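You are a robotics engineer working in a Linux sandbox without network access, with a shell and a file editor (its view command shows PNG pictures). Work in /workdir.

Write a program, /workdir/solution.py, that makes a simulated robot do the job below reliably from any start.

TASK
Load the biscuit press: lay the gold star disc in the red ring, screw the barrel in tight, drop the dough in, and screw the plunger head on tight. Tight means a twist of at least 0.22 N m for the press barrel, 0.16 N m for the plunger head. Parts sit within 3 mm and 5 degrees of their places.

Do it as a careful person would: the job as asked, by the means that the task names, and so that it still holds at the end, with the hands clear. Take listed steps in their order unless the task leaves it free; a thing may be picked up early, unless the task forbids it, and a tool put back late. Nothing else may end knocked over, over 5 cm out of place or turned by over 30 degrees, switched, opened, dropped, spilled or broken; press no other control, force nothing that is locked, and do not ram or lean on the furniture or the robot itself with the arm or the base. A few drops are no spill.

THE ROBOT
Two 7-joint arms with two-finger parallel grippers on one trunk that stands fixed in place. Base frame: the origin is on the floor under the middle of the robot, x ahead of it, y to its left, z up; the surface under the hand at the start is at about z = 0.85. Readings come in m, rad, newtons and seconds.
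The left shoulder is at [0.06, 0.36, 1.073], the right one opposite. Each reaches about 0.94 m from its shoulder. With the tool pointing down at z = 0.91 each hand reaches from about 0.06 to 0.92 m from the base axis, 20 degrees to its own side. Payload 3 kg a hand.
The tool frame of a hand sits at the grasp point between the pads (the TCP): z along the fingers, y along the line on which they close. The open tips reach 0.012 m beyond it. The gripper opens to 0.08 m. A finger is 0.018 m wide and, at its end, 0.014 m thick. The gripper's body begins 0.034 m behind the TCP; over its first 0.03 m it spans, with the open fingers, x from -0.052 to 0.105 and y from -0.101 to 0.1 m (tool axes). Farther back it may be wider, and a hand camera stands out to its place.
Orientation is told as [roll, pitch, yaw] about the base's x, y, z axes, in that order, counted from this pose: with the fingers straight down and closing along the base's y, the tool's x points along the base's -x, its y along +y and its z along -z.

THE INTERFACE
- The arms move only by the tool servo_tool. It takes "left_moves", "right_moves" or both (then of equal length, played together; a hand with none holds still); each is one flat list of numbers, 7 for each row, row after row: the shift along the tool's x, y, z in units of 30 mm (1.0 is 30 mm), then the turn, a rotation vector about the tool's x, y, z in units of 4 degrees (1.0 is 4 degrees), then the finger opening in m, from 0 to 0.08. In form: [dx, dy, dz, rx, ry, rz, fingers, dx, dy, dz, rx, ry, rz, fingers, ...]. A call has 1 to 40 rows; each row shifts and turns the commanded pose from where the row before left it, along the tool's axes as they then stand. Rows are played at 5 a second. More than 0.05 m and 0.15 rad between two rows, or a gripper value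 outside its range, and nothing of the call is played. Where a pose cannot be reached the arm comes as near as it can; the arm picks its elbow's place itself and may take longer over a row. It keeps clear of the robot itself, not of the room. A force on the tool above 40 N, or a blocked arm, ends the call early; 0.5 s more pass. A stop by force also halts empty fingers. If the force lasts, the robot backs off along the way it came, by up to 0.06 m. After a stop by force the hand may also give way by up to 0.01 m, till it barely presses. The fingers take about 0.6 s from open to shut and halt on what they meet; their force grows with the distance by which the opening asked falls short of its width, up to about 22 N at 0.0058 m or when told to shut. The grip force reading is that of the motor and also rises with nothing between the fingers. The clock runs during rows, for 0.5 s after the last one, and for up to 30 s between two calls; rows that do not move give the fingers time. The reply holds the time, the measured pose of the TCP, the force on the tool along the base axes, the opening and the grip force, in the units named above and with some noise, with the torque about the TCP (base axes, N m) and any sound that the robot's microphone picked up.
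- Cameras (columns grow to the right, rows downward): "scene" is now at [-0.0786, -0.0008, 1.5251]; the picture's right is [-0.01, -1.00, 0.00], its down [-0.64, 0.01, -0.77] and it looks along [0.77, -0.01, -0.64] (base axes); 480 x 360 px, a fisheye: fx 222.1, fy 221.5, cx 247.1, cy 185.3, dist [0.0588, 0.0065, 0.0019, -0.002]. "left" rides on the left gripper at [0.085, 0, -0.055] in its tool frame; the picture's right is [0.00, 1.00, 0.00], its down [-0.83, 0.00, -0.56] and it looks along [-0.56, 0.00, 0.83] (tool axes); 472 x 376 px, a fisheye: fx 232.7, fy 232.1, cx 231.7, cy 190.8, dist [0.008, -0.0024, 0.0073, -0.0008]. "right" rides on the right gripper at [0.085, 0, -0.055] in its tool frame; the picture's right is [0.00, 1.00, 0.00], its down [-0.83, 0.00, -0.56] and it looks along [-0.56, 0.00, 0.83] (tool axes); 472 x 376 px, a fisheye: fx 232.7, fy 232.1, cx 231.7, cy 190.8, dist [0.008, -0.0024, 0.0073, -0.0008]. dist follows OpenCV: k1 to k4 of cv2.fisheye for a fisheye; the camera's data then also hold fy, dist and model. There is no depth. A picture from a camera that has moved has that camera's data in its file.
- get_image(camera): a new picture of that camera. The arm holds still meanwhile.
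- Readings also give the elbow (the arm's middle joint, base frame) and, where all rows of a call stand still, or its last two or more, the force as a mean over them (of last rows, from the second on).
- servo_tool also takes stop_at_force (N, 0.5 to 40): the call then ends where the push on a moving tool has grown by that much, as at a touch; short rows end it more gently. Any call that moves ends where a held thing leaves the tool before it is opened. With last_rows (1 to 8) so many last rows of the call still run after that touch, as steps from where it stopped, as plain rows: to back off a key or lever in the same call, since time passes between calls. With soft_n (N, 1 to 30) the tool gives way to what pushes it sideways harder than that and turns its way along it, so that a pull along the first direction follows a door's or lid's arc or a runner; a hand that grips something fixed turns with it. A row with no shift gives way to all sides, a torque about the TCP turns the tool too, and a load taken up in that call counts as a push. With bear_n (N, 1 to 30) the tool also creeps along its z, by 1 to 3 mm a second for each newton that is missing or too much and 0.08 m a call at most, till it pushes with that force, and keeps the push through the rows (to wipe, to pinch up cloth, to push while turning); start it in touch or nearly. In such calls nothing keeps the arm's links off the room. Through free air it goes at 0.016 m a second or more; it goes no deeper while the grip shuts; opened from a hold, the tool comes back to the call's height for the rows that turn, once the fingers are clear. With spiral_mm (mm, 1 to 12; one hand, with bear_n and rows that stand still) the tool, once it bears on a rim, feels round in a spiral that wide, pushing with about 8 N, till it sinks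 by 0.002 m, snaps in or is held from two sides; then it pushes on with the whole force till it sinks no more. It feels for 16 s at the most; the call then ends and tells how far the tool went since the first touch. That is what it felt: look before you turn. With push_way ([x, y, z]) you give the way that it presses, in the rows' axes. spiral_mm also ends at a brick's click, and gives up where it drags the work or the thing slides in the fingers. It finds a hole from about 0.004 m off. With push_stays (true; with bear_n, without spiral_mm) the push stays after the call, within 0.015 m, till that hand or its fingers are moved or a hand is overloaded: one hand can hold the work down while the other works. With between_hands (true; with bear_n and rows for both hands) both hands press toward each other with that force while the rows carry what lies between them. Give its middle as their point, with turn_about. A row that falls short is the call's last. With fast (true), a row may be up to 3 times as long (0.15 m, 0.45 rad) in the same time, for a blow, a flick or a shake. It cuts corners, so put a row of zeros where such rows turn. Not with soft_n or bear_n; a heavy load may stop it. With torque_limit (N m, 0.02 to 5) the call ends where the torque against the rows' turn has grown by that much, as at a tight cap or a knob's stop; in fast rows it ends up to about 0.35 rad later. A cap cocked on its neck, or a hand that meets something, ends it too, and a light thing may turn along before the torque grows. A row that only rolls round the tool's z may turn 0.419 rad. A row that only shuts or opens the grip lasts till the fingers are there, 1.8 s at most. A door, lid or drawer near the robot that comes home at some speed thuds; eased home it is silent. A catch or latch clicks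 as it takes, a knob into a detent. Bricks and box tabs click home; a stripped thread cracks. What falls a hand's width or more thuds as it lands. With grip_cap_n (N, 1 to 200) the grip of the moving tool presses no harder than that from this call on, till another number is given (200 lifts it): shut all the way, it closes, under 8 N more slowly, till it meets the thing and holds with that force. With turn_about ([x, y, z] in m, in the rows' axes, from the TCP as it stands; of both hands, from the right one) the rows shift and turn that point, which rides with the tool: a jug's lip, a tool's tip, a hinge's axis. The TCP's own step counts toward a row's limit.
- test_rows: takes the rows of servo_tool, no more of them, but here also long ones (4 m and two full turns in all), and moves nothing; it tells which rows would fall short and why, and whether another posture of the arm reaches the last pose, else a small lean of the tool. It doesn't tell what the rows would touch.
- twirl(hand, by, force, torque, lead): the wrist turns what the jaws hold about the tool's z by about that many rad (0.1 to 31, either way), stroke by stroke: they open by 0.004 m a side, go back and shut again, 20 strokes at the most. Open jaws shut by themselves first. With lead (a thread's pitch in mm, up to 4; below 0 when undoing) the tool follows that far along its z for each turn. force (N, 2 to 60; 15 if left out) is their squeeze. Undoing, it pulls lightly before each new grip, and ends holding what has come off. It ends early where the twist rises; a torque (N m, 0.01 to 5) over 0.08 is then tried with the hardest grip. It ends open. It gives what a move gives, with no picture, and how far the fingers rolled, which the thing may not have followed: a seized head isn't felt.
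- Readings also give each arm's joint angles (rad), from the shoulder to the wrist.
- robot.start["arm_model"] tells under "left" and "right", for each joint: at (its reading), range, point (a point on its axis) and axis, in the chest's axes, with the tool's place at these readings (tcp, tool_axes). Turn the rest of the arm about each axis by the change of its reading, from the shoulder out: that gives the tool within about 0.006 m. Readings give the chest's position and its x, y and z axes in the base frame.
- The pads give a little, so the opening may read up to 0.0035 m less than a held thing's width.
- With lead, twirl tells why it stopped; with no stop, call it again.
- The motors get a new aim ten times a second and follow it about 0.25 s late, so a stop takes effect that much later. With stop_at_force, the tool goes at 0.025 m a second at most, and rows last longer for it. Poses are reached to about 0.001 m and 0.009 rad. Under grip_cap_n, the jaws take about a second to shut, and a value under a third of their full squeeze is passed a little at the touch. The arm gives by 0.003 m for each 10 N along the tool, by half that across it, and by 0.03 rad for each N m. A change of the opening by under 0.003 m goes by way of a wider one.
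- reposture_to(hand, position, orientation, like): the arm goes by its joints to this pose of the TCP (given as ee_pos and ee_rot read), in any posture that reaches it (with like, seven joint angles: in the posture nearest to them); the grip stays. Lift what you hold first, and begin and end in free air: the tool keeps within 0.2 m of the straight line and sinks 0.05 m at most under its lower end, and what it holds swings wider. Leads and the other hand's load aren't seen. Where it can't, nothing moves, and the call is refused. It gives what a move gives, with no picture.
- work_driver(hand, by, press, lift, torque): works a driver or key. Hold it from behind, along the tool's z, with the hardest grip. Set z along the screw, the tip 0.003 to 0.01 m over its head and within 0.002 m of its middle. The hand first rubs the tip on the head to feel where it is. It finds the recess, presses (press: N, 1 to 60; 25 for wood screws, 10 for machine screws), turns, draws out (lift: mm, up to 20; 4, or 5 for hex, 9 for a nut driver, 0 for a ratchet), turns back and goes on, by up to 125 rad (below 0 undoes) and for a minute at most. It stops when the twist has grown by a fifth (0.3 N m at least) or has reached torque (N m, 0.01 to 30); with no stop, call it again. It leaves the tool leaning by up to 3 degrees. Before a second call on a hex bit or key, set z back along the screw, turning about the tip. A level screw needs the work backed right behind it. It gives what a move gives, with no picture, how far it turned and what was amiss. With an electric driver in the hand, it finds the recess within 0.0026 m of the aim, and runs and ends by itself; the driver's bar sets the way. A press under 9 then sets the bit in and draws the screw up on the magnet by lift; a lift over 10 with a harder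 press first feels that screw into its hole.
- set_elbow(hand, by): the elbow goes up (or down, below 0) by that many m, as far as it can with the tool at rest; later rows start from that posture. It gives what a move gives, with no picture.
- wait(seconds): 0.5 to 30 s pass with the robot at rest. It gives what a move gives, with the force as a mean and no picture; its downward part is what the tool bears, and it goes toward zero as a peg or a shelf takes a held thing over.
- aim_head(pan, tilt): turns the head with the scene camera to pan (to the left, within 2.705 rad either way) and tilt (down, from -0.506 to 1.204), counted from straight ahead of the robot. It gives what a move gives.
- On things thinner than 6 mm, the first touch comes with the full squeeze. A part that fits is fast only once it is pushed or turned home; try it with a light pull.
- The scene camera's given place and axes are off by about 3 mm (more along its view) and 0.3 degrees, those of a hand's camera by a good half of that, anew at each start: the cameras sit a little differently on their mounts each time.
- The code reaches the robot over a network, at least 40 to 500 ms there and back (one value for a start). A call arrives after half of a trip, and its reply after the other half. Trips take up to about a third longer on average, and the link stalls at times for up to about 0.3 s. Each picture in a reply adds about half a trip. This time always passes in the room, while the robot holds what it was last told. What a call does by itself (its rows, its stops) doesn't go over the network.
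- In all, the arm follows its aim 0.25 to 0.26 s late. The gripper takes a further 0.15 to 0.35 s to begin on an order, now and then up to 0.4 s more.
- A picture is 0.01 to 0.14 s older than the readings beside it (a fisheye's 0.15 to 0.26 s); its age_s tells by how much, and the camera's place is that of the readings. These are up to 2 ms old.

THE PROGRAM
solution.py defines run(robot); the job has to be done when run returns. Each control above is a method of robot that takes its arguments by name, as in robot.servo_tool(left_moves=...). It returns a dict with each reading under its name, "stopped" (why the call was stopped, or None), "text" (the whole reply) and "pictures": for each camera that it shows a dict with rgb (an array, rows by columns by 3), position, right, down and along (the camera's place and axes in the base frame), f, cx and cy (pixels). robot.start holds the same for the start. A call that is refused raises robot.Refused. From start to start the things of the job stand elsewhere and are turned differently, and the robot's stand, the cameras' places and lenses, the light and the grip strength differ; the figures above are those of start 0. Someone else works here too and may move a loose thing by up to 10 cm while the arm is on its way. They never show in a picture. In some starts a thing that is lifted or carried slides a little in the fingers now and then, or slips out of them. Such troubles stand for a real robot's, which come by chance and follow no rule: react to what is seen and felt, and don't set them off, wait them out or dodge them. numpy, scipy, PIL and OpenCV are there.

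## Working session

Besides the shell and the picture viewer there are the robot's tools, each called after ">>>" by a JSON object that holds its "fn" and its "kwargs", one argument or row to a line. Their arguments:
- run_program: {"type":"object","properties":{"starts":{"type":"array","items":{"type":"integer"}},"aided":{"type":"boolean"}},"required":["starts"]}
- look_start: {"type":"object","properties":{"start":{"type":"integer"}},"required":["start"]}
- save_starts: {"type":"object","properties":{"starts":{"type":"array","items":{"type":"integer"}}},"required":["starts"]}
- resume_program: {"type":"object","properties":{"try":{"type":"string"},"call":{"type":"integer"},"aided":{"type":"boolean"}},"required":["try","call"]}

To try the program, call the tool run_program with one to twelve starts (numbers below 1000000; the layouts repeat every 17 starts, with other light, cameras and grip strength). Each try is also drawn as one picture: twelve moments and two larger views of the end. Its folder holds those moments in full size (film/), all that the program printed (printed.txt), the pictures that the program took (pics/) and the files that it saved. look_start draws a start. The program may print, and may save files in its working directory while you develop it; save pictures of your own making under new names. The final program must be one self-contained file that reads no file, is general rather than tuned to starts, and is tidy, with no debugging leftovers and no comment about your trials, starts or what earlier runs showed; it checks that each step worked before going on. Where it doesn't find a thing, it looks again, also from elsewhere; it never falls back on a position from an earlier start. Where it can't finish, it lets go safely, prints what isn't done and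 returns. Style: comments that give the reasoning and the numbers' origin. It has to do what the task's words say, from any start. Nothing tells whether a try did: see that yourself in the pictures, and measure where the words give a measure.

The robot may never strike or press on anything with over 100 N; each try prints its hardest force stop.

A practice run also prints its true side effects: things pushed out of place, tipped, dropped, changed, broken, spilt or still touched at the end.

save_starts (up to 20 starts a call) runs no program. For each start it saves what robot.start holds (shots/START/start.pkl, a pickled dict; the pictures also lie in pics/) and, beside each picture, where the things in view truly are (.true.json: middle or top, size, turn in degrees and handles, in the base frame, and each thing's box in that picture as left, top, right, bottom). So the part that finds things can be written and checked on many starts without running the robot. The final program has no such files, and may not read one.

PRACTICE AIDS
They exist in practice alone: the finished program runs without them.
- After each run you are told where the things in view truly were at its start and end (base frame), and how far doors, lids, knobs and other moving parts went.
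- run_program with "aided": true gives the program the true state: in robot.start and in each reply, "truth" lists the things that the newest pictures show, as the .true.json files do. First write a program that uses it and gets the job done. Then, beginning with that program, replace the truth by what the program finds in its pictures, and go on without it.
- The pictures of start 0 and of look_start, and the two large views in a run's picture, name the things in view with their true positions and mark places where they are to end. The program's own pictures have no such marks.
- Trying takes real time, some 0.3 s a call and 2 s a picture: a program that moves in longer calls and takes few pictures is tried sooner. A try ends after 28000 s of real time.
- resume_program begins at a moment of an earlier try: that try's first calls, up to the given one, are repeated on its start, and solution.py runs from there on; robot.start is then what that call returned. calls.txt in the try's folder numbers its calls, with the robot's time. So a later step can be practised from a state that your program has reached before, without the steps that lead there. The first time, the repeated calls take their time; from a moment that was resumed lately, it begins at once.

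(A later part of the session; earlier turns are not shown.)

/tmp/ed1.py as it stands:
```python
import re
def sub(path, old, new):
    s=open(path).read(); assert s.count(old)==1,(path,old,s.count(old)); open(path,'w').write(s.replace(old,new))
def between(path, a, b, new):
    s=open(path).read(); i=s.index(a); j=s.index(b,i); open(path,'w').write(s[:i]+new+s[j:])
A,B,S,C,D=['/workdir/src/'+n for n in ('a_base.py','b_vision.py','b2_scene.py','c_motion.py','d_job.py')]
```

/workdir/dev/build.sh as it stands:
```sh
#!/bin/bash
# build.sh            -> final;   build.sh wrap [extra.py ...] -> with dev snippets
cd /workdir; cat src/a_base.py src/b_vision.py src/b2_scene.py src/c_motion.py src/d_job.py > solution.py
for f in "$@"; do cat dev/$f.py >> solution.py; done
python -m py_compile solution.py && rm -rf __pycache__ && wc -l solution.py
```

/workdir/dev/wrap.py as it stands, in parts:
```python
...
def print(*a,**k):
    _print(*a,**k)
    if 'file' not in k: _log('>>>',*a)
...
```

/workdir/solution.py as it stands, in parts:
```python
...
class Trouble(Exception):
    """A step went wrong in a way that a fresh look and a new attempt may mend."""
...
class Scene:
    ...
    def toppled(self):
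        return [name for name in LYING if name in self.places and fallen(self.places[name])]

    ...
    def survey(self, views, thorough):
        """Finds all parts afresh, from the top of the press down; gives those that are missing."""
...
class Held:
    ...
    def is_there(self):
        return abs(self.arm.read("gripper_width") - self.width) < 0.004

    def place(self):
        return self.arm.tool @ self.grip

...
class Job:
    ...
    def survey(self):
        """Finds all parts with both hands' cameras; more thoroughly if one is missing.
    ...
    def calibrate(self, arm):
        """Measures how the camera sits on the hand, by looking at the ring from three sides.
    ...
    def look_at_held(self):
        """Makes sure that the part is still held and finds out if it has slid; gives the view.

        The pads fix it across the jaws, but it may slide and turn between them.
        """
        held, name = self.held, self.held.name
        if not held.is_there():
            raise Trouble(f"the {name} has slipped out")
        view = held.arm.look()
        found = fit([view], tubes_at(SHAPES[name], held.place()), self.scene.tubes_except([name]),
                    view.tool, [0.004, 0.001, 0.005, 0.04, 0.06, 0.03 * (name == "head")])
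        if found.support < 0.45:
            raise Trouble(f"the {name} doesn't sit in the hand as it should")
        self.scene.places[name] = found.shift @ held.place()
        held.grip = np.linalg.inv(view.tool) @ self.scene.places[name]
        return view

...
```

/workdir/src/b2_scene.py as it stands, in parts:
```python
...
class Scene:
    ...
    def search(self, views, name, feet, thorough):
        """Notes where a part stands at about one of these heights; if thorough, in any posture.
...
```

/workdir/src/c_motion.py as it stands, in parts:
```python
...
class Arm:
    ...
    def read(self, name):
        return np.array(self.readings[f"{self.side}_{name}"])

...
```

View /workdir/runs/045_start203/film.png

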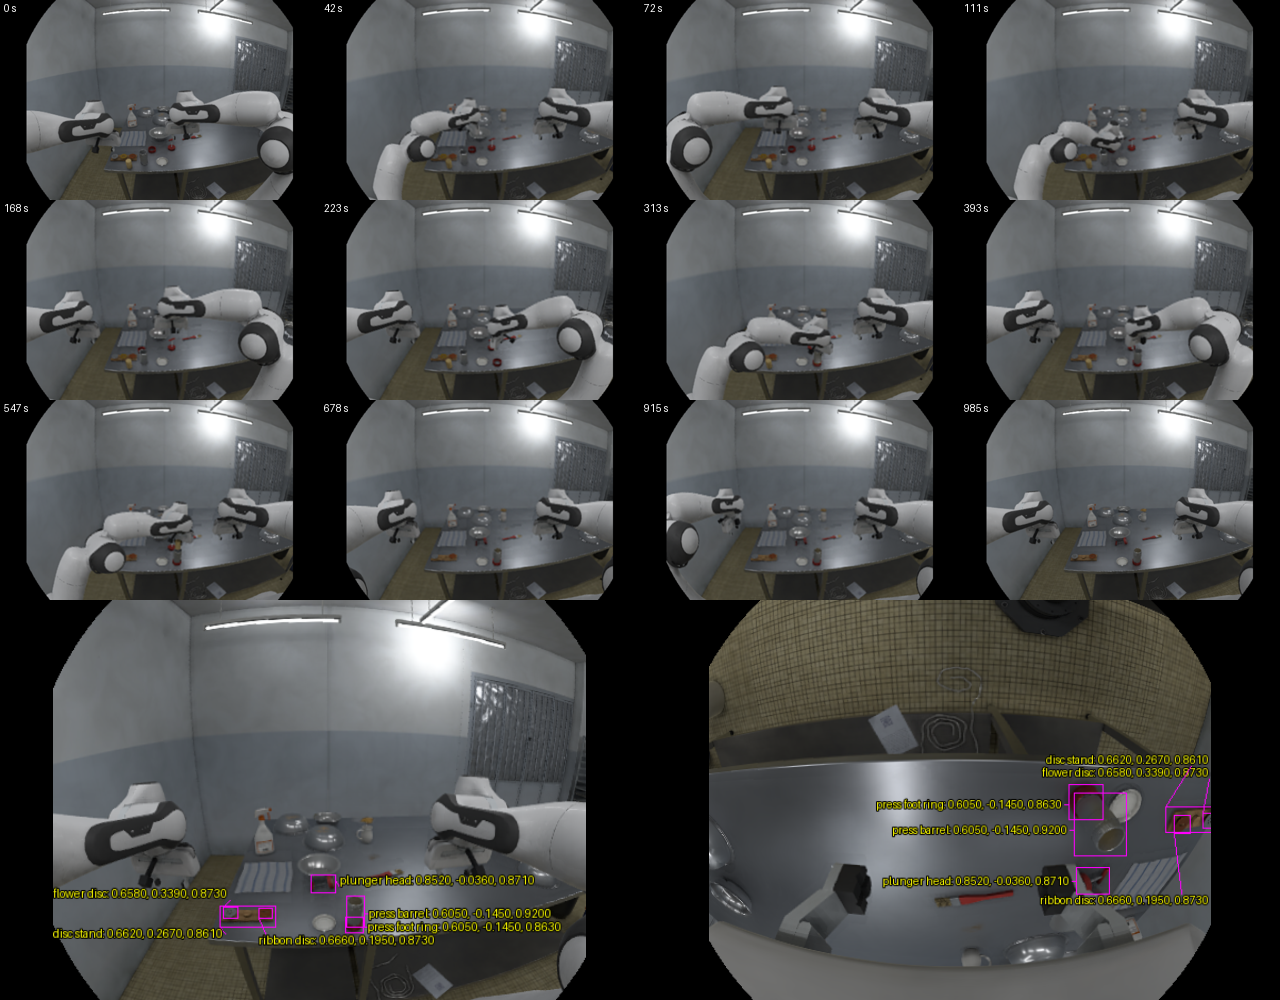

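```bash
cd /workdir; python - <<'EOF'
import glob,re,numpy as np
H=[];B=[]
for f in sorted(glob.glob('runs/0[234]*/log.txt')):
    L=open(f).read().split('\n')
    for i,l in enumerate(L):
        if 'feel_down True' in l and 'foot None' not in l:
            ctx=[x for x in L[max(0,i-6):i] if 'put_on' in x or ' held ' in x]
            if not ctx or 'put_on' not in ctx[-1]: continue
            n='head' if 'held head' in ' '.join(ctx) else 'barrel' if 'held barrel' in ' '.join(ctx) else None
            z=float(re.findall(r'-?\d+\.\d+',l.split('foot')[1])[2])
            def err(x):
                m=re.search(r'err \[([^\]]*)\]',x); return np.array(m.group(1).split(),float) if m else np.full(3,np.nan)
            if n and len(ctx)>=2: (H if n=='head' else B).append((f[5:18],z,np.hypot(*(err(ctx[-1])-err(ctx[-2]))[:2])))
for n,X in (('head',H),('barrel',B)):
    print(n,len(X)); print(sorted([(round(z,4),round(e,1),f) for f,z,e in X])[-7:]); e=np.array([x[2] for x in X]); print(np.round(np.sort(e[~np.isnan(e)]),1))
EOF
grep -c "passed its limit" runs/0[34]*/log.txt | grep -v ":0"; grep -B8 -A6 "STOP.*passed its limit" runs/045_start203/log.txt runs/042_start58/log.txt -h | cut -c1-170
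```

```text
head 36
[(0.9732, np.float64(1.2), '023_start25/l'), (0.9747, np.float64(1.5), '021_start14/l'), (0.9749, np.float64(0.9), '021_start14/l'), (0.9749, np.float64(1.2), '021_start14/l'), (0.9756, np.float64(1.0), '045_start205/'), (0.9774, np.float64(0.7), '021_start14/l'), (0.9777, np.float64(1.0), '021_start14/l')]
[0.2 0.3 0.3 0.4 0.5 0.5 0.5 0.5 0.6 0.7 0.7 0.7 0.8 0.8 0.8 0.9 0.9 0.9
 0.9 1.  1.  1.  1.  1.1 1.1 1.1 1.1 1.1 1.2 1.2 1.3 1.3 1.3 1.5 1.5 2.1]
barrel 35
[(0.8773, np.float64(0.4), '023_start25/l'), (0.8775, np.float64(2.1), '023_start27/l'), (0.8779, np.float64(0.9), '023_start25/l'), (0.8782, np.float64(2.5), '023_start27/l'), (0.8789, np.float64(0.9), '023_start27/l'), (0.879, np.float64(1.3), '023_start27/l'), (0.8794, np.float64(2.7), '023_start27/l')]
[0.2 0.3 0.3 0.4 0.4 0.4 0.4 0.5 0.5 0.6 0.6 0.7 0.7 0.7 0.7 0.7 0.8 0.8
 0.9 0.9 0.9 0.9 0.9 0.9 1.1 1.1 1.3 1.4 1.6 1.7 2.  2.1 2.1 2.5 2.7]
runs/036_start107/log.txt:2
runs/042_start58/log.txt:2
runs/045_start203/log.txt:2
runs/045_start205/log.txt:2
179  410.9 twist 5.21 12 {'swing': 0.14, 'limit': 0.12} 0.0 [ 0.5963 -0.1467  0.9455] q7 1.548 F [ 1.2  1.1 10.7] T 0.03
186  425.7 follow grasp barrel True sup 0.93 sight 0.65 err [ 0.7 -0.6  0.5] tilt 0.2/0
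189  433.1 feel_down False [ 0.5955 -0.1489  0.9438] foot None
190  434.9    before stroke rel b-r 162 h-b 178
191  440.1 twist 3.19 12 {'swing': 0.14, 'limit': 0.12} 0.0 [ 0.596  -0.1483  0.9419] q7 -0.405 F [-1.9 -1.2 13.5] T -0.01
197  451.3 follow grasp barrel True sup 0.94 sight 0.65 err [ 0.5 -0.7  1.3] tilt 0.2/0
200  458.5 feel_down False [ 0.5956 -0.1485  0.9421] foot None
201  460.2    before stroke rel b-r 341 h-b 0
204  463.3    STOP stopped in row 2 (right hand): the force on the tool passed its limit at 40 N (the readings are from after the stop); the commanded pose is now the me
204  463.3       | stopped in row 2 (right hand): the force on the tool passed its limit at 40 N (the readings are from after the stop); the commanded pose is now the mea
205  466.3       | stopped in row 10 (right hand): the torque grew by the amount asked; the commanded pose is now the measured one
205  466.3 twist 4.47 28 {'swing': 0.07, 'limit': 0.29700000000000004} 0.29700000000000004 [ 0.5992 -0.1471  0.9409] q7 -2.876 F [-0.4 -0.2  2. ] T 0.02
209  470.9       | stopped in row 3 (right hand): the torque grew by the amount asked; the commanded pose is now the measured one
209  470.9 twist 0.40 28 {'swing': 0.07, 'limit': 0.29700000000000004} 0.29700000000000004 [ 0.6027 -0.1463  0.9409] q7 -2.731 F [-0.1 -0.4  1.2] T -0.01
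213  475.5       | stopped in row 3 (right hand): the torque grew by the amount asked; the commanded pose is now the measured one
--
530 1754.8 twist 4.87 12 {'swing': 0.14, 'limit': 0.12} 0.0 [ 0.696  -0.0826  0.9439] q7 1.487 F [ 1.2  1.6 11.3] T 0.01
536 1769.3 follow grasp barrel True sup 0.91 sight 0.65 err [ 1.1 -0.3  0.6] tilt 0.1/0
539 1777.1 feel_down False [ 0.6968 -0.0837  0.946 ] foot None
540 1779.1    before stroke rel b-r 338 h-b 103
541 1784.9 twist 3.39 12 {'swing': 0.14, 'limit': 0.12} 0.0 [ 0.6978 -0.0821  0.9443] q7 0.052 F [-1.1  2.3 11.9] T -0.01
547 1796.8 follow grasp barrel True sup 0.92 sight 0.65 err [-0.1 -0.4  0. ] tilt 0.2/0
550 1805.0 feel_down False [ 0.6976 -0.0832  0.9432] foot None
551 1806.9    before stroke rel b-r 151 h-b 297
554 1810.9    STOP stopped in row 2 (right hand): the force on the tool passed its limit at 40 N (the readings are from after the stop); the commanded pose is now the me
554 1810.9       | stopped in row 2 (right hand): the force on the tool passed its limit at 40 N (the readings are from after the stop); the commanded pose is now the mea
555 1816.7       | stopped in row 24 (right hand): the torque grew by the amount asked; the commanded pose is now the measured one
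555 1816.7 twist 4.15 28 {'swing': 0.07, 'limit': 0.29700000000000004} 0.29700000000000004 [ 0.701  -0.0828  0.941 ] q7 -1.649 F [-0.5 -1.   2.7] T 0.04
559 1821.8       | stopped in row 3 (right hand): the torque grew by the amount asked; the commanded pose is now the measured one
559 1821.8 twist 0.40 28 {'swing': 0.07, 'limit': 0.29700000000000004} 0.29700000000000004 [ 0.7045 -0.0814  0.9412] q7 -1.52 F [ 0.5 -0.9  3. ] T 0.03
563 1826.6       | stopped in row 3 (right hand): the torque grew by the amount asked; the commanded pose is now the measured one
```

```bash
cd /workdir; grep "held head\|put_on\|feel_down True\|>>>" runs/021_start14/log.txt | cut -c1-160 | tail -42
```

```text
 20   49.0 >>> Looking again, because the ring isn't where it was.
 42   99.4 feel_down True [0.5816 0.1729 0.8795] foot [0.5809 0.1736 0.8499]
 61  137.0 >>> Done: find the parts and set the ring up
 76  174.7 follow put_on ring True sup 0.99 sight 0.85 err [ 1.1 -0.1  0.5] tilt 0.0/0
 79  178.1 follow put_on ring True sup 0.92 sight 0.51 err [1.3 0.1 0.5] tilt 0.0/0
 81  181.2 feel_down True [0.5807 0.1727 0.8894] foot [0.582  0.1724 0.8849]
 84  183.8 >>> Done: lay the star disc in the ring
 94  201.5 follow put_on ring True sup 0.92 sight 0.66 err [ 0.7 -0.2  0.5] tilt 0.0/0
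 97  205.2 follow put_on ring True sup 0.98 sight 0.62 err [1.  0.  0.5] tilt 0.0/0
102  212.4 feel_down True [0.5823 0.1716 0.962 ] foot [0.5824 0.1721 0.8743]
163  355.1 >>> Done: screw the barrel in tight
174  379.4 >>> Looking again, because the right hand didn't get there (stopped in row 8 (right hand): the held thing left the tool; the commanded pose is now th
197  425.4 follow put_on ring+barrel True sup 0.93 sight 0.52 err [-1.  -0.3  0.4] tilt 0.0/0
200  428.6 follow put_on ring+barrel True sup 0.90 sight 0.51 err [-1.3 -0.7  0.4] tilt 0.0/0
202  433.7 feel_down True [0.5826 0.1695 0.9888] foot [0.5804 0.1678 0.9377]
206  438.0 >>> Done: drop the dough in
219  461.4 held head sup 0.96 sight 0.78 err [-1.8 -1.8  2.7] tilt 4.8/5 foot in tool [ 1.7  8.  98.5]
219  461.4 follow put_on ring+barrel True sup 0.84 sight 0.36 err [-0.5 -1.1  0.4] tilt 0.0/0
224  467.3 held head sup 0.95 sight 0.78 err [-1.9 -1.1  2.7] tilt 0.4/0 foot in tool [ 1.2  8.3 98.5]
224  467.3 follow put_on ring+barrel True sup 0.90 sight 0.28 err [-0.4 -0.8  0.4] tilt 0.0/0
229  474.4 feel_down True [0.5807 0.1678 1.0735] foot [0.5798 0.1677 0.9747]
234  479.6 held head sup 0.96 sight 0.78 err [-1.6 -0.8  2.4] tilt 0.4/0 foot in tool [ 2.2  8.1 98.5]
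234  479.6 follow put_on ring+barrel True sup 0.90 sight 0.28 err [-0.6 -0.9  0.4] tilt 0.0/0
236  482.7 feel_down True [0.5847 0.1678 1.0765] foot [0.584  0.1674 0.9777]
238  484.0 held head sup 0.96 sight 0.78 err [-1.6 -1.   3. ] tilt 0.4/0 foot in tool [ 1.4  8.  98.5]
238  484.0 follow put_on ring+barrel True sup 0.89 sight 0.28 err [-0.4 -0.8  0.4] tilt 0.0/0
240  487.1 feel_down True [0.5819 0.1673 1.0737] foot [0.5814 0.1673 0.9749]
242  488.4 held head sup 0.96 sight 0.78 err [-1.3 -0.7  2. ] tilt 0.5/0 foot in tool [ 1.8  7.8 98.5]
242  488.4 follow put_on ring+barrel True sup 0.90 sight 0.29 err [-0.7 -1.1  0.4] tilt 0.0/0
244  491.5 feel_down True [0.5831 0.1682 1.0762] foot [0.5827 0.1677 0.9774]
247  494.1 held head sup 0.94 sight 0.78 err [-1.3 -0.9  2.6] tilt 0.2/0 foot in tool [ 2.7  7.4 98.5]
247  494.1 follow put_on ring+barrel True sup 0.90 sight 0.28 err [-0.5 -1.4  0.4] tilt 0.0/0
249  497.3 feel_down True [0.5831 0.165  1.0737] foot [0.5825 0.1645 0.9749]
249  497.3 >>> Looking again, because the head doesn't go into the barrel.
252  505.9 feel_down True [ 0.6108 -0.2189  0.9516] foot [ 0.6098 -0.2196  0.8528]
274  547.6 held head sup 0.99 sight 0.77 err [ 0.3 -0.3 -0.7] tilt 0.7/0 foot in tool [ 0.7  0.4 99.3]
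274  547.6 follow put_on ring+barrel True sup 0.90 sight 0.30 err [-0.1 -0.3  0.5] tilt 0.0/0
276  549.4 held head sup 1.00 sight 0.77 err [ 0.3  0.5 -0.3] tilt 0.1/1 foot in tool [ 0.4  0.5 99.3]
276  549.4 follow put_on ring+barrel True sup 0.89 sight 0.30 err [ 0.1 -0.   0.5] tilt 0.0/0
278  552.7 feel_down True [0.5829 0.1636 1.0716] foot [0.5835 0.1642 0.9723]
359  721.9 >>> Done: screw the plunger head on tight
```

```bash
cd /workdir; dev/build.sh; cp solution.py /tmp/final_v3.py; awk 'length>100{print FILENAME": "FNR}' solution.py; sed -n '/^# Searching the table/,/^def bar_heading/p' src/b_vision.py | sed -n 1,200p; sed -n '/^class Held/,$p' src/d_job.py | sed -n '/def check_neighbours/,/# The steps/p'
```

```text
1670 solution.py
# Searching the table

# The cells of the table that either hand can reach.
CELL = 0.002
GRID = np.stack(np.meshgrid(np.arange(0.34, 1.0, CELL), np.arange(-0.56, 0.56, CELL),
                            indexing="ij"), axis=-1)


# Level bands through a standing part: height, inner and outer radius, and weight. The part's
# colour must fill those of positive weight and be missing from the others.
BANDS = {
    "ring": [(0.026, 0.028, 0.033, 0.6), (0.008, 0.025, 0.032, 0.4), (0.027, 0.037, 0.043, -0.5)],
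    "head": [(0.018, 0.010, 0.030, 0.5), (0.099, 0, 0.006, 0.5), (0.018, 0.037, 0.043, -0.3)],
    "dough": [(0.066, 0, 0.018, 0.6), (0.015, 0, 0.018, 0.4), (0.070, 0.025, 0.031, -0.8)],
    "disc": [(0.003, 0.014, 0.025, 1.0), (0.003, 0.030, 0.036, -0.8)],
}


def cells_at(z):
    return np.dstack([GRID, np.full(GRID.shape[:2], z)])


def overhead(view, image, z):
    """An image laid out on GRID at the height z, and which cells of it the view shows."""
    points = cells_at(z)
    pixels = view.project(points)
    return sample(image, pixels), view.shows(points, pixels)


def mean_over(layer, inner, outer):
    """For each cell, a layer's mean over a band round it."""
    radius = CELL * np.hypot(*np.mgrid[-25:26, -25:26])
    band = (inner <= radius) & (radius <= outer)
    return cv2.filter2D(layer.astype(np.float32), -1, band / band.sum())


def colour_score(view, name, foot):
    """For each cell, how well the colours fit a part that stands there (about 1 at best)."""
    score = 0.0
    for height, inner, outer, weight in BANDS[name]:
        layer, shown = overhead(view, view.likeness[COLOUR[name]], foot + height)
        score += weight * mean_over(np.where(shown, layer, weight < 0), inner, outer)
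    return score


def barrel_score(view, foot):
    """The barrel is grey on grey: only its rim stands out, lighter than the bore all round."""
    layer, shown = overhead(view, view.channels[GREY], foot + HEIGHT["barrel"])
    score = 0.0
    for angle in HEADINGS[::2]:
        way = np.array([np.cos(angle), np.sin(angle)]) / CELL
        bore, rim, beyond = (np.roll(layer, np.round(-radius * way).astype(int), (0, 1))
                             for radius in (0.0215, 0.0265, 0.032))
        score += (np.clip((rim - bore) / 0.12, -1, 1)
                  + 0.5 * np.clip((rim - beyond) / 0.12, -0.3, 1)) / 36
    return score * (mean_over(shown, 0, 0.032) > 0.99)


def peaks(score, size, count):
    """The highest cells of a map, of those that top all in a square of that size round them."""
    cells = np.argwhere(score == ndimage.maximum_filter(score, size=size))
    return sorted(map(tuple, cells), key=lambda cell: -score[cell])[:count]


def standing_guesses(views, name, feet):
    """Places where a part may stand at one of these heights, each with its score.

    Only the two best views count, since the part may be hidden in the others. A score of 0.6
    still lets it pass with a third of it in glare or shadow.
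    """
    for foot in feet:
        scores = [barrel_score(view, foot) if name == "barrel" else colour_score(view, name, foot)
                  for view in views]
        score = np.sort(scores, axis=0)[-2:].mean(axis=0)
        for cell in (cell for cell in peaks(score, 15, 4) if score[cell] > 0.6):
            yaw = 0.0
            if name == "head":
                yaw = bar_heading(views, "red", np.r_[GRID[cell], foot + 0.099],
                                  np.arange(0.008, 0.028, 0.004), [0])
            yield score[cell], standing(GRID[cell], foot, yaw)
    if name == "ring":      # With the disc in it, it shows more gold than red.
        for score, place in standing_guesses(views, "disc", [LEDGE]):
            yield score, standing(place[:2, 3])


def contrast(view, name, points, outwards):
    """How clearly a part ends at points of its silhouette (0 to 1), and which ones are in sight."""
    likeness, grey = view.likeness[COLOUR[name]], view.channels[GREY]
    steps = (-0.003, 0.003) if name == "barrel" else (-0.004, 0.006)
    inner, outer = (view.project(points + step * outwards) for step in steps)
    if name == "barrel":
        # On the steel table only the grey changes, and more across an edge than along it.
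        edge, along = (inner + outer) / 2, (outer - inner)[..., ::-1] * [0.5, -0.5]
        change = (np.abs(sample(grey, inner) - sample(grey, outer))
                  - np.abs(sample(grey, edge + along) - sample(grey, edge - along)))
        ends = np.clip(change / 0.12, 0, 1)
    else:
        ends = 1 - sample(likeness, outer)
    return sample(likeness, inner) * ends, view.shows(points, outer)


# Points round a tube's silhouette, five on each side and end: the angle from one side towards the
# far end, and the share of the way along the tube.
CONTOUR = np.array([(side, along) for side in (0, np.pi) for along in np.linspace(0.1, 0.9, 5)]
                   + [(way * angle, way > 0) for way in (-1, 1)
                      for angle in np.linspace(0.8, np.pi - 0.8, 5)])


def contour_scores(views, name, places):
    """For many places of a part at once, how well it stands out on all four sides (0 to 1)."""
    angle, along = CONTOUR[:, :1], CONTOUR[:, 1:]
    scores = []
    for tube in SHAPES[name][::2]:      # not the rod, nor the fluted grip
        start, end = (places[:, None, :3] @ np.r_[point, 1] for point in (tube.start, tube.end))
        axis, total, count = unit(end - start), 0, 0
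        for view in views:
            sight = unit(view.eye - (start + end) / 2)
            side = unit(np.cross(axis, sight))
            out = np.cos(angle) * side + np.sin(angle) * np.cross(sight, side)
            radial = unit(out - (out * axis).sum(-1, keepdims=True) * axis)
            points = start + along * (end - start) + tube.radius * radial
            clear, shown = contrast(view, name, points, out)
            total, count = total + clear * shown, count + shown
        sides = (total / np.maximum(count, 0.6 * len(views))).reshape(-1, 4, 5).mean(axis=2)
        above_table = np.minimum(start, end)[:, 0, 2] > TABLE_Z - 0.005
        scores.append((sides + 0.01).prod(axis=1) ** 0.25 * above_table)
    return np.mean(scores, axis=0)


def ends_swapped(views, name, place):
    """Whether a place has a part's foot where its top should be.

    The barrel's lower half is plain and its upper one banded. Other tubes go either way up.
    """
    if name != "barrel":
        return name != "head" and place[2, 2] < 0
    banding = 0.0
    for view in views:
        facing = heading(transform(np.linalg.inv(place), view.eye))
        rim = circle(name, facing + np.linspace(-0.9, 0.9, 25))
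        wall = transform(place, rim + np.linspace(0.015, 0.095, 41)[:, None, None] * UP)
        pixels = view.project(wall)
        grey = sample(view.channels[GREY], pixels)
        change = (np.abs(grey[2:] - grey[:-2]) * view.shows(wall, pixels)[1:-1]).mean(axis=1)
        banding += change[20:].sum() - change[:19].sum()
    return banding < 0


def loose_guesses(views, name):
    """Places where a part may have come to rest in any posture, each with its score.

    The table is scanned for it standing and lying, in every second view to save time, and most
    finely for the barrel, which shows by its edges alone. The best places are then bettered by
    trial, in ever smaller steps, since it may as well lean on something.
    """
    stride, yaws = {"barrel": (4, HEADINGS[:24]), "dough": (6, HEADINGS[:24:2]),
                    "head": (6, HEADINGS[::2])}.get(name, (6, []))
    postures = [standing((0, 0), TABLE_Z + 0.01)] + [lying(name, np.zeros(2), yaw) for yaw in yaws]
    cells = GRID[::stride, ::stride]
    places = np.tile(postures, (*cells.shape[:2], 1, 1, 1))
    places[..., :2, 3] += cells[:, :, None]
    scores = np.reshape([contour_scores(views[::2], name, row.reshape(-1, 4, 4)) for row in places],
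                        places.shape[:3])
    # The head turns about its cap, which is what shows most of it.
    pivot = frame(UP * (0.009 if name == "head" else HEIGHT[name] / 2))
    swing = (1.0, 1.0, 1.5) if name == "head" else (0.4, 0.4, 0.0)
    random, trials = np.random.default_rng(0), 1200
    for cell in peaks(scores.max(axis=2), 5, 5):
        kept = places[cell][[scores[cell].argmax()]]
        for size in (1.0, 1.0, 0.7, 0.5, 0.35, 0.25, 0.15):
            reach = size * random.random((trials, 1)) * random.normal(size=(trials, 6))
            steps = np.tile(np.eye(4), (trials, 1, 1))
            steps[:, :3, 3], steps[:, :3, :3] = 0.02 * reach[:, :3], turn(swing * reach[:, 3:])
            tried = random.choice(kept, trials) @ pivot @ steps @ np.linalg.inv(pivot)
            marks = contour_scores(views, name, tried)
            kept = tried[np.argsort(-marks)[:30]]
        yield marks.max(), flipped(name, kept[0]) if ends_swapped(views, name, kept[0]) else kept[0]


def bar_heading(views, colour, point, lengths, widths):
    def check_neighbours(self, view, name):
        """A part that someone has moved may be in the hand's way now.

        Each is reported once at most, so that a part which is hard to see can't hold the job up.
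        """
        for other in sorted(set(self.scene.places) - {name, "disc"} - self.missed):
            if self.scene.is_gone(view, other):
                self.missed.add(other)
                raise Trouble(f"the {other} isn't where it was")

    # Taking and setting down

    def grasp(self, arm, name, pose, depth=None):
        """Shuts the jaws on a part, after a look from above and one from just over it."""
        places = self.scene.places
        near = max(map(top_of, self.scene.tubes([name]))) + TIP + 0.018
        self.make_way_for(arm)
        self.travel(arm, raised(aimed(name, places[name], pose, depth), max(near, TRAVEL_Z)))
        view = arm.look()
        self.check_neighbours(view, name)
        self.follow(view, [name])
        width = width_of(name, places[name])
        arm.set_jaws(width + SPARE)
        if near < TRAVEL_Z - 0.03:
            arm.go(raised(aimed(name, places[name], arm.pose, depth), near))
            self.follow(arm.look(), [name])
        pose = aimed(name, places[name], np.r_[pose[:5], arm.pose[5]], depth)
        arm.settle(raised(pose, near), 0.002)
        if not arm.feel_down(pose, force=5.0):
            arm.settle(pose, 0.001)
        if arm.pose[2] > pose[2] + 0.004:
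            raise Trouble(f"the hand met something on its way down to the {name}")
        arm.set_jaws(0.0)
        if abs(arm.read("gripper_width") - width) > 0.005:
            raise Trouble(f"the jaws didn't close on the {name} as they should")

    def take(self, arm, name, pose, depth=None):
        self.grasp(arm, name, pose, depth)
        self.held = Held(arm, name, self.scene.places[name])

    def pick(self, name, foot):
        """Takes a part that is to go with its foot to a point; gives the pose for that."""
        arm, pose = plan_grasp(self.arms, self.scene, name, foot)
        if arm.mount is None:
            self.calibrate(arm)
        self.take(arm, name, pose)
        room, goal = plan_delivery(arm, self.scene, name, self.held.grip, foot)
        if room < LEAST_MARK:
            raise Trouble(f"there is no room to set the {name} down")
        return goal

    def carry(self, goal):
        """Carries the held part, as low as is safe, till the hand is above a pose."""
        held, start = self.held, self.held.arm.pose
        rim = transform(held.grip, circle(held.name, HEADINGS[::4]))
        points = np.vstack([hand_points(held.width), rim])
        z = max(passing_height(start, goal, points, self.scene.tubes_except([held.name])),
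                goal[2] + 0.02)
        held.arm.go(raised(start, max(z, start[2])), raised(goal, z), step=0.025, swing=0.1)

    def let_go(self):
        """Opens the jaws a little, so that they guide what has to drop, and draws the hand back."""
        held, arm = self.held, self.held.arm
        self.scene.places[held.name] = held.place()
        self.held = None
        arm.set_jaws(held.width + SPARE)
        arm.go(shifted(arm.pose, -0.05 * arm.tool[:3, 2]))

    def set_down(self, goal):
        """Sets the held part down on whatever it meets within 3 cm of a pose of the hand."""
        arm = self.held.arm
        self.carry(goal)
        arm.go(shifted(goal, 0.03 * UP), step=0.025)
        arm.feel_down(shifted(goal, -0.03 * UP))
        self.let_go()

    def stand_up(self, name):
        """Stands a fallen part on its foot. Where there is no room for that, it is moved first."""
        scene = self.scene
        arm, place, shift = plan_stand_up(self.arms, scene, name)
        if shift:
            carrier, depth, taking, giving = shift
            self.take(carrier, name, taking, depth)
            # Set down a little askew, a head that lay with its handle on end rolls onto its side.
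            self.set_down(giving + [0, 0, 0, 0.25 * (name == "head"), 0, 0])
            scene.places[name] = place
        depth, taking, giving = stand_up_poses(arm, name, scene.places[name])
        self.take(arm, name, taking, depth)
        self.set_down(giving)
        self.survey()
        if name in scene.toppled():
            raise Trouble(f"the {name} hasn't stayed on its foot")

    def make_room(self, name):
        """Moves the tall part that stands nearest to a hemmed-in one out of the way.

        It has to be 0.16 m off, or the palm might touch it. The barrel takes the ring along.
        """
        scene, point = self.scene, middle(name, self.scene.places[name])
        gaps = {other: apart(place, frame(point)) for other, place in scene.places.items()
                if other in LYING and other != name and upright(place)}
        other = min(gaps, key=gaps.get, default=None)
        if other is not None and gaps[other] < 0.16:
            place = scene.places[other]
            moved = scene.press() if other in scene.press() else [other]
            room = standing_room(self.arms, scene, moved)
            spot = best_spot(np.minimum(room, distances_from(point) - 0.16), place)
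            self.set_down(self.pick(other, np.r_[spot, place[2, 3]]))
            self.survey()

    def rim(self, name):
        """The middle of the rim that a part goes in by."""
        return transform(self.scene.places[BASE[name]], HEIGHT[BASE[name]] * UP)

    def seat(self, name):
        """Where a part's foot is when the hand lets go of it on the press.

        A thread rests on its first turn. The disc and the dough have to drop the last bit. The
        fingertips stay 2 mm over the rim, which they would drag aside if they opened on it.
        """
        if name in THREADS:
            return self.rim(name) - LEAD_IN * UP
        tips = HEIGHT[name] - DEPTH[name] - TIP
        if self.held:
            tips = transform(np.linalg.inv(self.held.grip), finger_points(WIDTH[name]))[:, 2].min()
        return self.rim(name) + (0.002 - tips) * UP

    def put_on(self, name):
        """Fetches a part and puts it in or on the press; gives the hand that did so.

        The part and the press are aligned in one picture, so the camera's errors mostly cancel.
        """
        press = [part for part in self.scene.press() if part != name]
        self.carry(self.pick(name, self.seat(name)))
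        held, arm, threaded = self.held, self.held.arm, name in THREADS
        hover = (max(self.rim(name)[2] - self.seat(name)[2], 0) + 0.005) * UP
        self.follow(self.look_at_held(), press)
        arm.go(held.pose_at(self.seat(name) + hover), step=0.015)
        self.follow(self.look_at_held(), press)
        seat = self.seat(name)
        arm.settle(held.pose_at(seat + hover), 0.0005)
        arm.feel_down(held.pose_at(seat - 0.008 * threaded * UP))
        # Stopped by the rim, a thread is 3 mm too high, and the dough 4 cm.
        if held.least_height() > seat[2] + (0.002 if threaded else 0.01):
            raise Trouble(f"the {name} doesn't go into the {BASE[name]}")
        self.let_go()
        return arm

    # The steps
```

```bash
cd /workdir; cat > /tmp/ed9.py <<'EOF'
exec(open('/tmp/ed1.py').read())
sub(B,'''The best places are then bettered by
    trial, in ever smaller steps, since it may as well lean on something.''','''The best places are then bettered by
    ever smaller random steps, since it may as well lean on something.''')
s=open(B).read().replace('random, trials =','random, count =').replace('(trials, ','(count, ').replace('kept, trials)','kept, count)'); assert 'trial' not in s; open(B,'w').write(s)
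sub(B,'''indexing="ij"), axis=-1)


# Level''','''indexing="ij"), axis=-1)

# Level''')
sub(D,'''    def place(self):
        return self.arm.tool''','''    def check(self):
        if not self.is_there():
            raise Trouble(f"the {self.name} has slipped out")

    def place(self):
        return self.arm.tool''')
sub(D,'''        if not held.is_there():
            raise Trouble(f"the {name} has slipped out")
''','''        held.check()
''')
sub(D,'''step=0.025, swing=0.1)
''','''step=0.025, swing=0.1)
        held.check()
''')
sub(D,'if other is not None and gaps[other] < 0.16:','if other is not None and gaps[other] < 0.16 and "ring" in scene.places:')
sub(D,'''                self.calibrate(arm)
        self.survey()
''','''                self.calibrate(arm)
        self.survey()
        if self.scene.toppled():
            raise Trouble(f"the {self.scene.toppled()[0]} has toppled")
''')
EOF
python /tmp/ed9.py && dev/build.sh; cp solution.py /tmp/final_v3.py; awk 'length>100{print FILENAME": "FNR}' solution.py; python - <<'EOF'
import ast,re
src=open('/workdir/solution.py').read(); t=ast.parse(src)
names=[n.name for n in ast.walk(t) if isinstance(n,(ast.FunctionDef,ast.ClassDef))]+[x.id for n in t.body if isinstance(n,ast.Assign) for tg in n.targets for x in ast.walk(tg) if isinstance(x,ast.Name)]+[a.asname or a.name for n in t.body if isinstance(n,(ast.Import,ast.ImportFrom)) for a in n.names]
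print([n for n in set(names) if len(re.findall(r'\b'+n+r'\b',src))<2])
import builtins,symtable
def walk(s):
    for x in s.get_symbols():
        if x.is_global() and x.is_referenced(): yield x.get_name()
    for c in s.get_children(): yield from walk(c)
print({n for n in walk(symtable.symtable(src,'s','exec')) if n not in names and not hasattr(builtins,n)})
EOF
```

```text
1675 solution.py
[]
{'side', 'y', 'angle', 'along', 'z', 'way', 'x'}
```

>>> {"fn": "run_program", "kwargs": {
  "starts": [300,301,302,303,304,305,306,307,308,309,310,311]
}}

```text
start 300: the program ran to its end; ended at 628 s after 268 calls; force stops 0; side effects: none; picture: runs/046_start300/film.png
truly, at the start (base frame, m): press foot ring middle [0.591, -0.245, 0.863], turned -9.0 degrees; star disc middle [0.618, 0.178, 0.873], turned -77.0 degrees; chilled dough log middle [0.73, 0.101, 0.885], turned -152.0 degrees; press barrel middle [0.598, 0.006, 0.905], turned 179.0 degrees; plunger head middle [0.753, -0.253, 0.902], turned 126.0 degrees; flower disc middle [0.602, 0.248, 0.873], turned -77.0 degrees; disc stand middle [0.618, 0.178, 0.861], turned -77.0 degrees; ribbon disc middle [0.634, 0.108, 0.873], turned -77.0 degrees; dough dish middle [0.568, -0.085, 0.857], turned -90.0 degrees; drying cloth middle [0.902, 0.188, 0.851]
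truly, at the end (base frame, m): press foot ring middle [0.554, -0.192, 0.863], turned -62.0 degrees; star disc middle [0.553, -0.193, 0.863], turned 165.0 degrees; chilled dough log middle [0.556, -0.189, 0.9], turned 156.0 degrees; press barrel middle [0.554, -0.192, 0.92], turned 86.0 degrees; plunger head middle [0.554, -0.192, 1.016], turned 179.0 degrees; flower disc middle [0.602, 0.248, 0.873], turned -77.0 degrees; disc stand middle [0.618, 0.178, 0.861], turned -77.0 degrees
Done: lay the star disc in the ring.
Done: screw the barrel in tight.
Done: drop the dough in.
Done: screw the plunger head on tight.

start 301: the program ran to its end; ended at 576 s after 280 calls; force stops 0; side effects: none; picture: runs/046_start301/film.png
truly, at the start (base frame, m): press foot ring middle [0.531, 0.197, 0.863], turned 76.0 degrees; star disc middle [0.621, 0.225, 0.873], turned -91.0 degrees; chilled dough log middle [0.737, 0.085, 0.885], turned 56.0 degrees; press barrel middle [0.734, -0.01, 0.905], turned -64.0 degrees; plunger head middle [0.726, -0.132, 0.902], turned -36.0 degrees; flower disc middle [0.623, 0.297, 0.873], turned -91.0 degrees; disc stand middle [0.621, 0.225, 0.861], turned -91.0 degrees; ribbon disc middle [0.62, 0.153, 0.873], turned -91.0 degrees; dough dish middle [0.568, 0.015, 0.857], turned -90.0 degrees; tapered steel bowl middle [0.91, 0.02, 0.88], turned -90.0 degrees; pastry brush middle [0.87, -0.3, 0.855], turned -78.0 degrees
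truly, at the end (base frame, m): press foot ring middle [0.54, 0.194, 0.863], turned 18.0 degrees; press barrel middle [0.54, 0.194, 0.92], turned -108.0 degrees; plunger head middle [0.54, 0.194, 1.016], turned 31.0 degrees; flower disc middle [0.623, 0.297, 0.873], turned -91.0 degrees; disc stand middle [0.621, 0.225, 0.861], turned -91.0 degrees; ribbon disc middle [0.62, 0.153, 0.873], turned -91.0 degrees
Done: lay the star disc in the ring.
Done: screw the barrel in tight.
Looking again, because the left hand didn't get there (stopped in row 7 (left hand): the held thing left the tool; the commanded pose is now the measured one).
Done: drop the dough in.
Done: screw the plunger head on tight.

start 302: the program ran to its end; ended at 671 s after 312 calls; force stops 0; side effects: none; picture: runs/046_start302/film.png
truly, at the start (base frame, m): press foot ring middle [0.746, -0.081, 0.863], turned -123.0 degrees; star disc middle [0.553, 0.155, 0.873], turned -80.0 degrees; chilled dough log middle [0.66, -0.015, 0.885], turned 169.0 degrees; press barrel middle [0.725, 0.256, 0.905], turned -135.0 degrees; plunger head middle [0.693, 0.093, 0.902], turned -24.0 degrees; flower disc middle [0.54, 0.226, 0.873], turned -80.0 degrees; disc stand middle [0.553, 0.155, 0.861], turned -80.0 degrees; ribbon disc middle [0.565, 0.084, 0.873], turned -80.0 degrees; dough dish middle [0.568, -0.035, 0.857], turned -90.0 degrees; drying cloth middle [0.902, 0.238, 0.851]
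truly, at the end (base frame, m): press foot ring middle [0.568, -0.156, 0.863], turned -83.0 degrees; press barrel middle [0.568, -0.156, 0.92], turned 132.0 degrees; plunger head middle [0.568, -0.156, 1.016], turned -59.0 degrees; flower disc middle [0.54, 0.226, 0.873], turned -80.0 degrees; disc stand middle [0.553, 0.155, 0.861], turned -80.0 degrees; ribbon disc middle [0.565, 0.084, 0.873], turned -80.0 degrees
Looking again, because the ring isn't where it was.
Looking again, because the right hand didn't get there (stopped in row 7 (right hand): the held thing left the tool; the commanded pose is now the measured one).
Done: lay the star disc in the ring.
Done: screw the barrel in tight.
Done: drop the dough in.
Done: screw the plunger head on tight.

start 303: the program ran to its end; ended at 608 s after 271 calls; force stops 0; side effects: none; picture: runs/046_start303/film.png
truly, at the start (base frame, m): press foot ring middle [0.743, -0.046, 0.863], turned -56.0 degrees; star disc middle [0.716, 0.211, 0.873], turned -106.0 degrees; chilled dough log middle [0.58, 0.074, 0.885], turned -96.0 degrees; press barrel middle [0.651, 0.029, 0.905], turned -93.0 degrees; plunger head middle [0.609, -0.218, 0.902], turned 6.0 degrees; ribbon disc middle [0.696, 0.142, 0.873], turned -106.0 degrees; dough dish middle [0.618, -0.085, 0.857], turned -90.0 degrees; disc stand middle [0.716, 0.211, 0.861], turned -106.0 degrees; flower disc middle [0.737, 0.28, 0.873], turned -106.0 degrees
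truly, at the end (base frame, m): press foot ring middle [0.6, 0.18, 0.863], turned -95.0 degrees; press barrel middle [0.6, 0.18, 0.92], turned -160.0 degrees; plunger head middle [0.6, 0.18, 1.016], turned 11.0 degrees; flower disc middle [0.737, 0.28, 0.873], turned -106.0 degrees
Looking again, because the ring isn't where it was.
Done: lay the star disc in the ring.
Done: screw the barrel in tight.
Done: drop the dough in.
Done: screw the plunger head on tight.

start 304: the program ran to its end; ended at 585 s after 265 calls; force stops 0; side effects: none; picture: runs/046_start304/film.png
truly, at the start (base frame, m): press foot ring middle [0.613, 0.022, 0.863], turned -5.0 degrees; star disc middle [0.547, 0.256, 0.873], turned -120.0 degrees; chilled dough log middle [0.559, -0.14, 0.885], turned 19.0 degrees; press barrel middle [0.709, 0.048, 0.905], turned -89.0 degrees; plunger head middle [0.695, -0.125, 0.902], turned 21.0 degrees; ribbon disc middle [0.51, 0.194, 0.873], turned -120.0 degrees; disc stand middle [0.547, 0.256, 0.861], turned -120.0 degrees; flower disc middle [0.583, 0.318, 0.873], turned -120.0 degrees; dough dish middle [0.518, -0.035, 0.857], turned -90.0 degrees; pastry brush middle [0.82, -0.35, 0.855], turned -78.0 degrees; tapered steel bowl middle [0.86, -0.03, 0.88], turned -90.0 degrees
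truly, at the end (base frame, m): press foot ring middle [0.605, 0.122, 0.863], turned -111.0 degrees; press barrel middle [0.605, 0.122, 0.92], turned -148.0 degrees; plunger head middle [0.605, 0.122, 1.016], turned 25.0 degrees; flower disc middle [0.583, 0.318, 0.873], turned -120.0 degrees; disc stand middle [0.547, 0.256, 0.861], turned -120.0 degrees; ribbon disc middle [0.51, 0.194, 0.873], turned -120.0 degrees
Done: lay the star disc in the ring.
Done: screw the barrel in tight.
Done: drop the dough in.
Done: screw the plunger head on tight.

start 305: the program ran to its end; ended at 601 s after 299 calls; force stops 0; side effects: none; picture: runs/046_start305/film.png
truly, at the start (base frame, m): press foot ring middle [0.758, 0.043, 0.863], turned 5.0 degrees; star disc middle [0.662, 0.267, 0.873], turned -87.0 degrees; chilled dough log middle [0.569, 0.205, 0.885], turned -27.0 degrees; press barrel middle [0.618, 0.1, 0.905], turned -52.0 degrees; plunger head middle [0.779, -0.127, 0.902], turned -61.0 degrees; flower disc middle [0.658, 0.339, 0.873], turned -87.0 degrees; disc stand middle [0.662, 0.267, 0.861], turned -87.0 degrees; ribbon disc middle [0.666, 0.195, 0.873], turned -87.0 degrees; dough dish middle [0.618, -0.035, 0.857], turned -90.0 degrees
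truly, at the end (base frame, m): press foot ring middle [0.596, -0.131, 0.863], turned -51.0 degrees; press barrel middle [0.596, -0.131, 0.92], turned -144.0 degrees; plunger head middle [0.596, -0.131, 1.016], turned -9.0 degrees; flower disc middle [0.658, 0.339, 0.873], turned -87.0 degrees; disc stand middle [0.662, 0.267, 0.861], turned -87.0 degrees; ribbon disc middle [0.666, 0.195, 0.873], turned -87.0 degrees
Done: lay the star disc in the ring.
Done: screw the barrel in tight.
Done: drop the dough in.
Looking again, because the head isn't where it was.
Done: screw the plunger head on tight.

start 306: the program ran to its end; ended at 545 s after 251 calls; force stops 0; side effects: none; picture: runs/046_start306/film.png
truly, at the start (base frame, m): press foot ring middle [0.621, 0.069, 0.863], turned -72.0 degrees; star disc middle [0.644, 0.274, 0.873], turned -89.0 degrees; chilled dough log middle [0.717, -0.154, 0.885], turned -179.0 degrees; press barrel middle [0.559, -0.193, 0.905], turned -160.0 degrees; plunger head middle [0.746, -0.034, 0.902], turned 75.0 degrees; ribbon disc middle [0.645, 0.202, 0.873], turned -89.0 degrees; flower disc middle [0.643, 0.346, 0.873], turned -89.0 degrees; disc stand middle [0.644, 0.274, 0.861], turned -89.0 degrees; dough dish middle [0.568, -0.035, 0.857], turned -90.0 degrees; drying cloth middle [0.902, 0.238, 0.851]
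truly, at the end (base frame, m): press foot ring middle [0.626, 0.058, 0.863], turned -124.0 degrees; press barrel middle [0.626, 0.058, 0.92], turned 160.0 degrees; plunger head middle [0.626, 0.058, 1.016], turned 20.0 degrees; flower disc middle [0.643, 0.346, 0.873], turned -89.0 degrees; disc stand middle [0.644, 0.274, 0.861], turned -89.0 degrees; ribbon disc middle [0.645, 0.202, 0.873], turned -89.0 degrees
Done: lay the star disc in the ring.
Done: screw the barrel in tight.
Done: drop the dough in.
Done: screw the plunger head on tight.

start 307: the program ran to its end; ended at 871 s after 377 calls; force stops 0; side effects: none; picture: runs/046_start307/film.png
truly, at the start (base frame, m): press foot ring middle [0.751, 0.005, 0.863], turned 150.0 degrees; star disc middle [0.732, 0.207, 0.873], turned -89.0 degrees; chilled dough log middle [0.563, -0.04, 0.885], turned 102.0 degrees; press barrel middle [0.621, 0.038, 0.905], turned -18.0 degrees; plunger head middle [0.727, -0.207, 0.902], turned -158.0 degrees; flower disc middle [0.731, 0.279, 0.873], turned -89.0 degrees; dough dish middle [0.618, -0.085, 0.857], turned -90.0 degrees; disc stand middle [0.732, 0.207, 0.861], turned -89.0 degrees; ribbon disc middle [0.734, 0.135, 0.873], turned -89.0 degrees
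truly, at the end (base frame, m): press foot ring middle [0.604, 0.136, 0.863], turned 50.0 degrees; press barrel middle [0.604, 0.136, 0.92], turned -64.0 degrees; plunger head middle [0.604, 0.136, 1.016], turned -154.0 degrees; flower disc middle [0.731, 0.279, 0.873], turned -89.0 degrees
Looking again, because the right hand didn't get there (stopped in row 16 (right hand): the held thing left the tool; the commanded pose is now the measured one).
Looking again, because no hand can get at the ring.
Done: lay the star disc in the ring.
Looking again, because the barrel isn't where it was.
Done: lay the star disc in the ring.
Done: screw the barrel in tight.
Looking again, because the right hand didn't get there (stopped in row 7 (right hand): the held thing left the tool; the commanded pose is now the measured one).
Done: drop the dough in.
Done: screw the plunger head on tight.

start 308: the program ran to its end; ended at 612 s after 279 calls; force stops 0; side effects: none; picture: runs/046_start308/film.png
truly, at the start (base frame, m): press foot ring middle [0.644, -0.033, 0.863], turned -2.0 degrees; star disc middle [0.61, 0.159, 0.873], turned -76.0 degrees; chilled dough log middle [0.684, -0.371, 0.885], turned -58.0 degrees; press barrel middle [0.715, -0.122, 0.905], turned 127.0 degrees; plunger head middle [0.813, -0.298, 0.902], turned -112.0 degrees; ribbon disc middle [0.627, 0.089, 0.873], turned -76.0 degrees; disc stand middle [0.61, 0.159, 0.861], turned -76.0 degrees; flower disc middle [0.592, 0.229, 0.873], turned -76.0 degrees; dough dish middle [0.618, -0.135, 0.857], turned -90.0 degrees; pastry brush middle [0.92, -0.45, 0.855], turned -78.0 degrees
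truly, at the end (base frame, m): press foot ring middle [0.658, -0.021, 0.863], turned -88.0 degrees; press barrel middle [0.658, -0.021, 0.92], turned 43.0 degrees; plunger head middle [0.658, -0.021, 1.016], turned -176.0 degrees; flower disc middle [0.592, 0.229, 0.873], turned -76.0 degrees; disc stand middle [0.61, 0.159, 0.861], turned -76.0 degrees; dough dish middle [0.618, -0.135, 0.857], turned -90.0 degrees
Done: lay the star disc in the ring.
Done: screw the barrel in tight.
Done: drop the dough in.
Looking again, because the jaws didn't close on the head as they should.
Done: screw the plunger head on tight.

start 309: the program ran to its end; ended at 599 s after 271 calls; force stops 0; side effects: none; picture: runs/046_start309/film.png
truly, at the start (base frame, m): press foot ring middle [0.649, 0.037, 0.863], turned -63.0 degrees; star disc middle [0.712, 0.216, 0.873], turned -78.0 degrees; chilled dough log middle [0.744, -0.138, 0.885], turned 85.0 degrees; press barrel middle [0.717, -0.059, 0.905], turned -6.0 degrees; plunger head middle [0.591, 0.138, 0.902], turned 177.0 degrees; flower disc middle [0.697, 0.286, 0.873], turned -78.0 degrees; disc stand middle [0.712, 0.216, 0.861], turned -78.0 degrees; ribbon disc middle [0.728, 0.145, 0.873], turned -78.0 degrees; dough dish middle [0.618, -0.085, 0.857], turned -90.0 degrees
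truly, at the end (base frame, m): press foot ring middle [0.658, 0.023, 0.863], turned -133.0 degrees; press barrel middle [0.658, 0.023, 0.92], turned -103.0 degrees; plunger head middle [0.658, 0.023, 1.016], turned 129.0 degrees; flower disc middle [0.697, 0.286, 0.873], turned -78.0 degrees; disc stand middle [0.712, 0.216, 0.861], turned -78.0 degrees
Done: lay the star disc in the ring.
Done: screw the barrel in tight.
Done: drop the dough in.
Looking again, because the left hand didn't get there (stopped in row 7 (left hand): the held thing left the tool; the commanded pose is now the measured one).
Done: screw the plunger head on tight.

start 310: the program ran to its end; ended at 589 s after 275 calls; force stops 0; side effects: none; picture: runs/046_start310/film.png
truly, at the start (base frame, m): press foot ring middle [0.659, -0.227, 0.863], turned 6.0 degrees; star disc middle [0.598, 0.186, 0.873], turned -75.0 degrees; chilled dough log middle [0.545, -0.049, 0.885], turned -133.0 degrees; press barrel middle [0.636, 0.02, 0.905], turned 68.0 degrees; plunger head middle [0.73, -0.02, 0.902], turned -168.0 degrees; dough dish middle [0.554, -0.116, 0.857], turned -85.0 degrees; flower disc middle [0.58, 0.256, 0.873], turned -75.0 degrees; ribbon disc middle [0.617, 0.117, 0.873], turned -75.0 degrees; disc stand middle [0.598, 0.186, 0.861], turned -75.0 degrees
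truly, at the end (base frame, m): press foot ring middle [0.566, 0.034, 0.863], turned 59.0 degrees; press barrel middle [0.566, 0.034, 0.92], turned -56.0 degrees; plunger head middle [0.566, 0.034, 1.016], turned 156.0 degrees; flower disc middle [0.58, 0.256, 0.873], turned -75.0 degrees; disc stand middle [0.598, 0.186, 0.861], turned -75.0 degrees; dough dish middle [0.554, -0.116, 0.857], turned -85.0 degrees; ribbon disc middle [0.617, 0.117, 0.873], turned -75.0 degrees
Done: lay the star disc in the ring.
Done: screw the barrel in tight.
Done: drop the dough in.
Done: screw the plunger head on tight.

start 311: the program ran to its end; ended at 608 s after 286 calls; force stops 0; side effects: none; picture: runs/046_start311/film.png
truly, at the start (base frame, m): press foot ring middle [0.626, -0.08, 0.863], turned 53.0 degrees; star disc middle [0.599, 0.113, 0.873], turned -96.0 degrees; chilled dough log middle [0.499, 0.134, 0.885], turned 48.0 degrees; press barrel middle [0.671, -0.268, 0.905], turned 164.0 degrees; plunger head middle [0.52, -0.325, 0.902], turned 22.0 degrees; flower disc middle [0.607, 0.185, 0.873], turned -96.0 degrees; disc stand middle [0.599, 0.113, 0.861], turned -96.0 degrees; ribbon disc middle [0.591, 0.042, 0.873], turned -96.0 degrees; dough dish middle [0.518, -0.185, 0.857], turned -90.0 degrees; drying cloth middle [0.852, 0.089, 0.851]; pastry brush middle [0.82, -0.5, 0.855], turned -78.0 degrees; tapered steel bowl middle [0.86, -0.18, 0.88], turned -90.0 degrees
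truly, at the end (base frame, m): press foot ring middle [0.645, -0.081, 0.863], turned -20.0 degrees; star disc middle [0.646, -0.081, 0.863], turned 179.0 degrees; chilled dough log middle [0.645, -0.077, 0.9], turned 4.0 degrees; press barrel middle [0.645, -0.081, 0.92], turned 111.0 degrees; plunger head middle [0.645, -0.081, 1.016], turned -8.0 degrees; dough dish middle [0.518, -0.185, 0.857], turned -90.0 degrees; flower disc middle [0.607, 0.185, 0.873], turned -96.0 degrees
Done: lay the star disc in the ring.
Looking again, because the barrel isn't where it was.
Done: lay the star disc in the ring.
Done: screw the barrel in tight.
Done: drop the dough in.
Done: screw the plunger head on tight.
```

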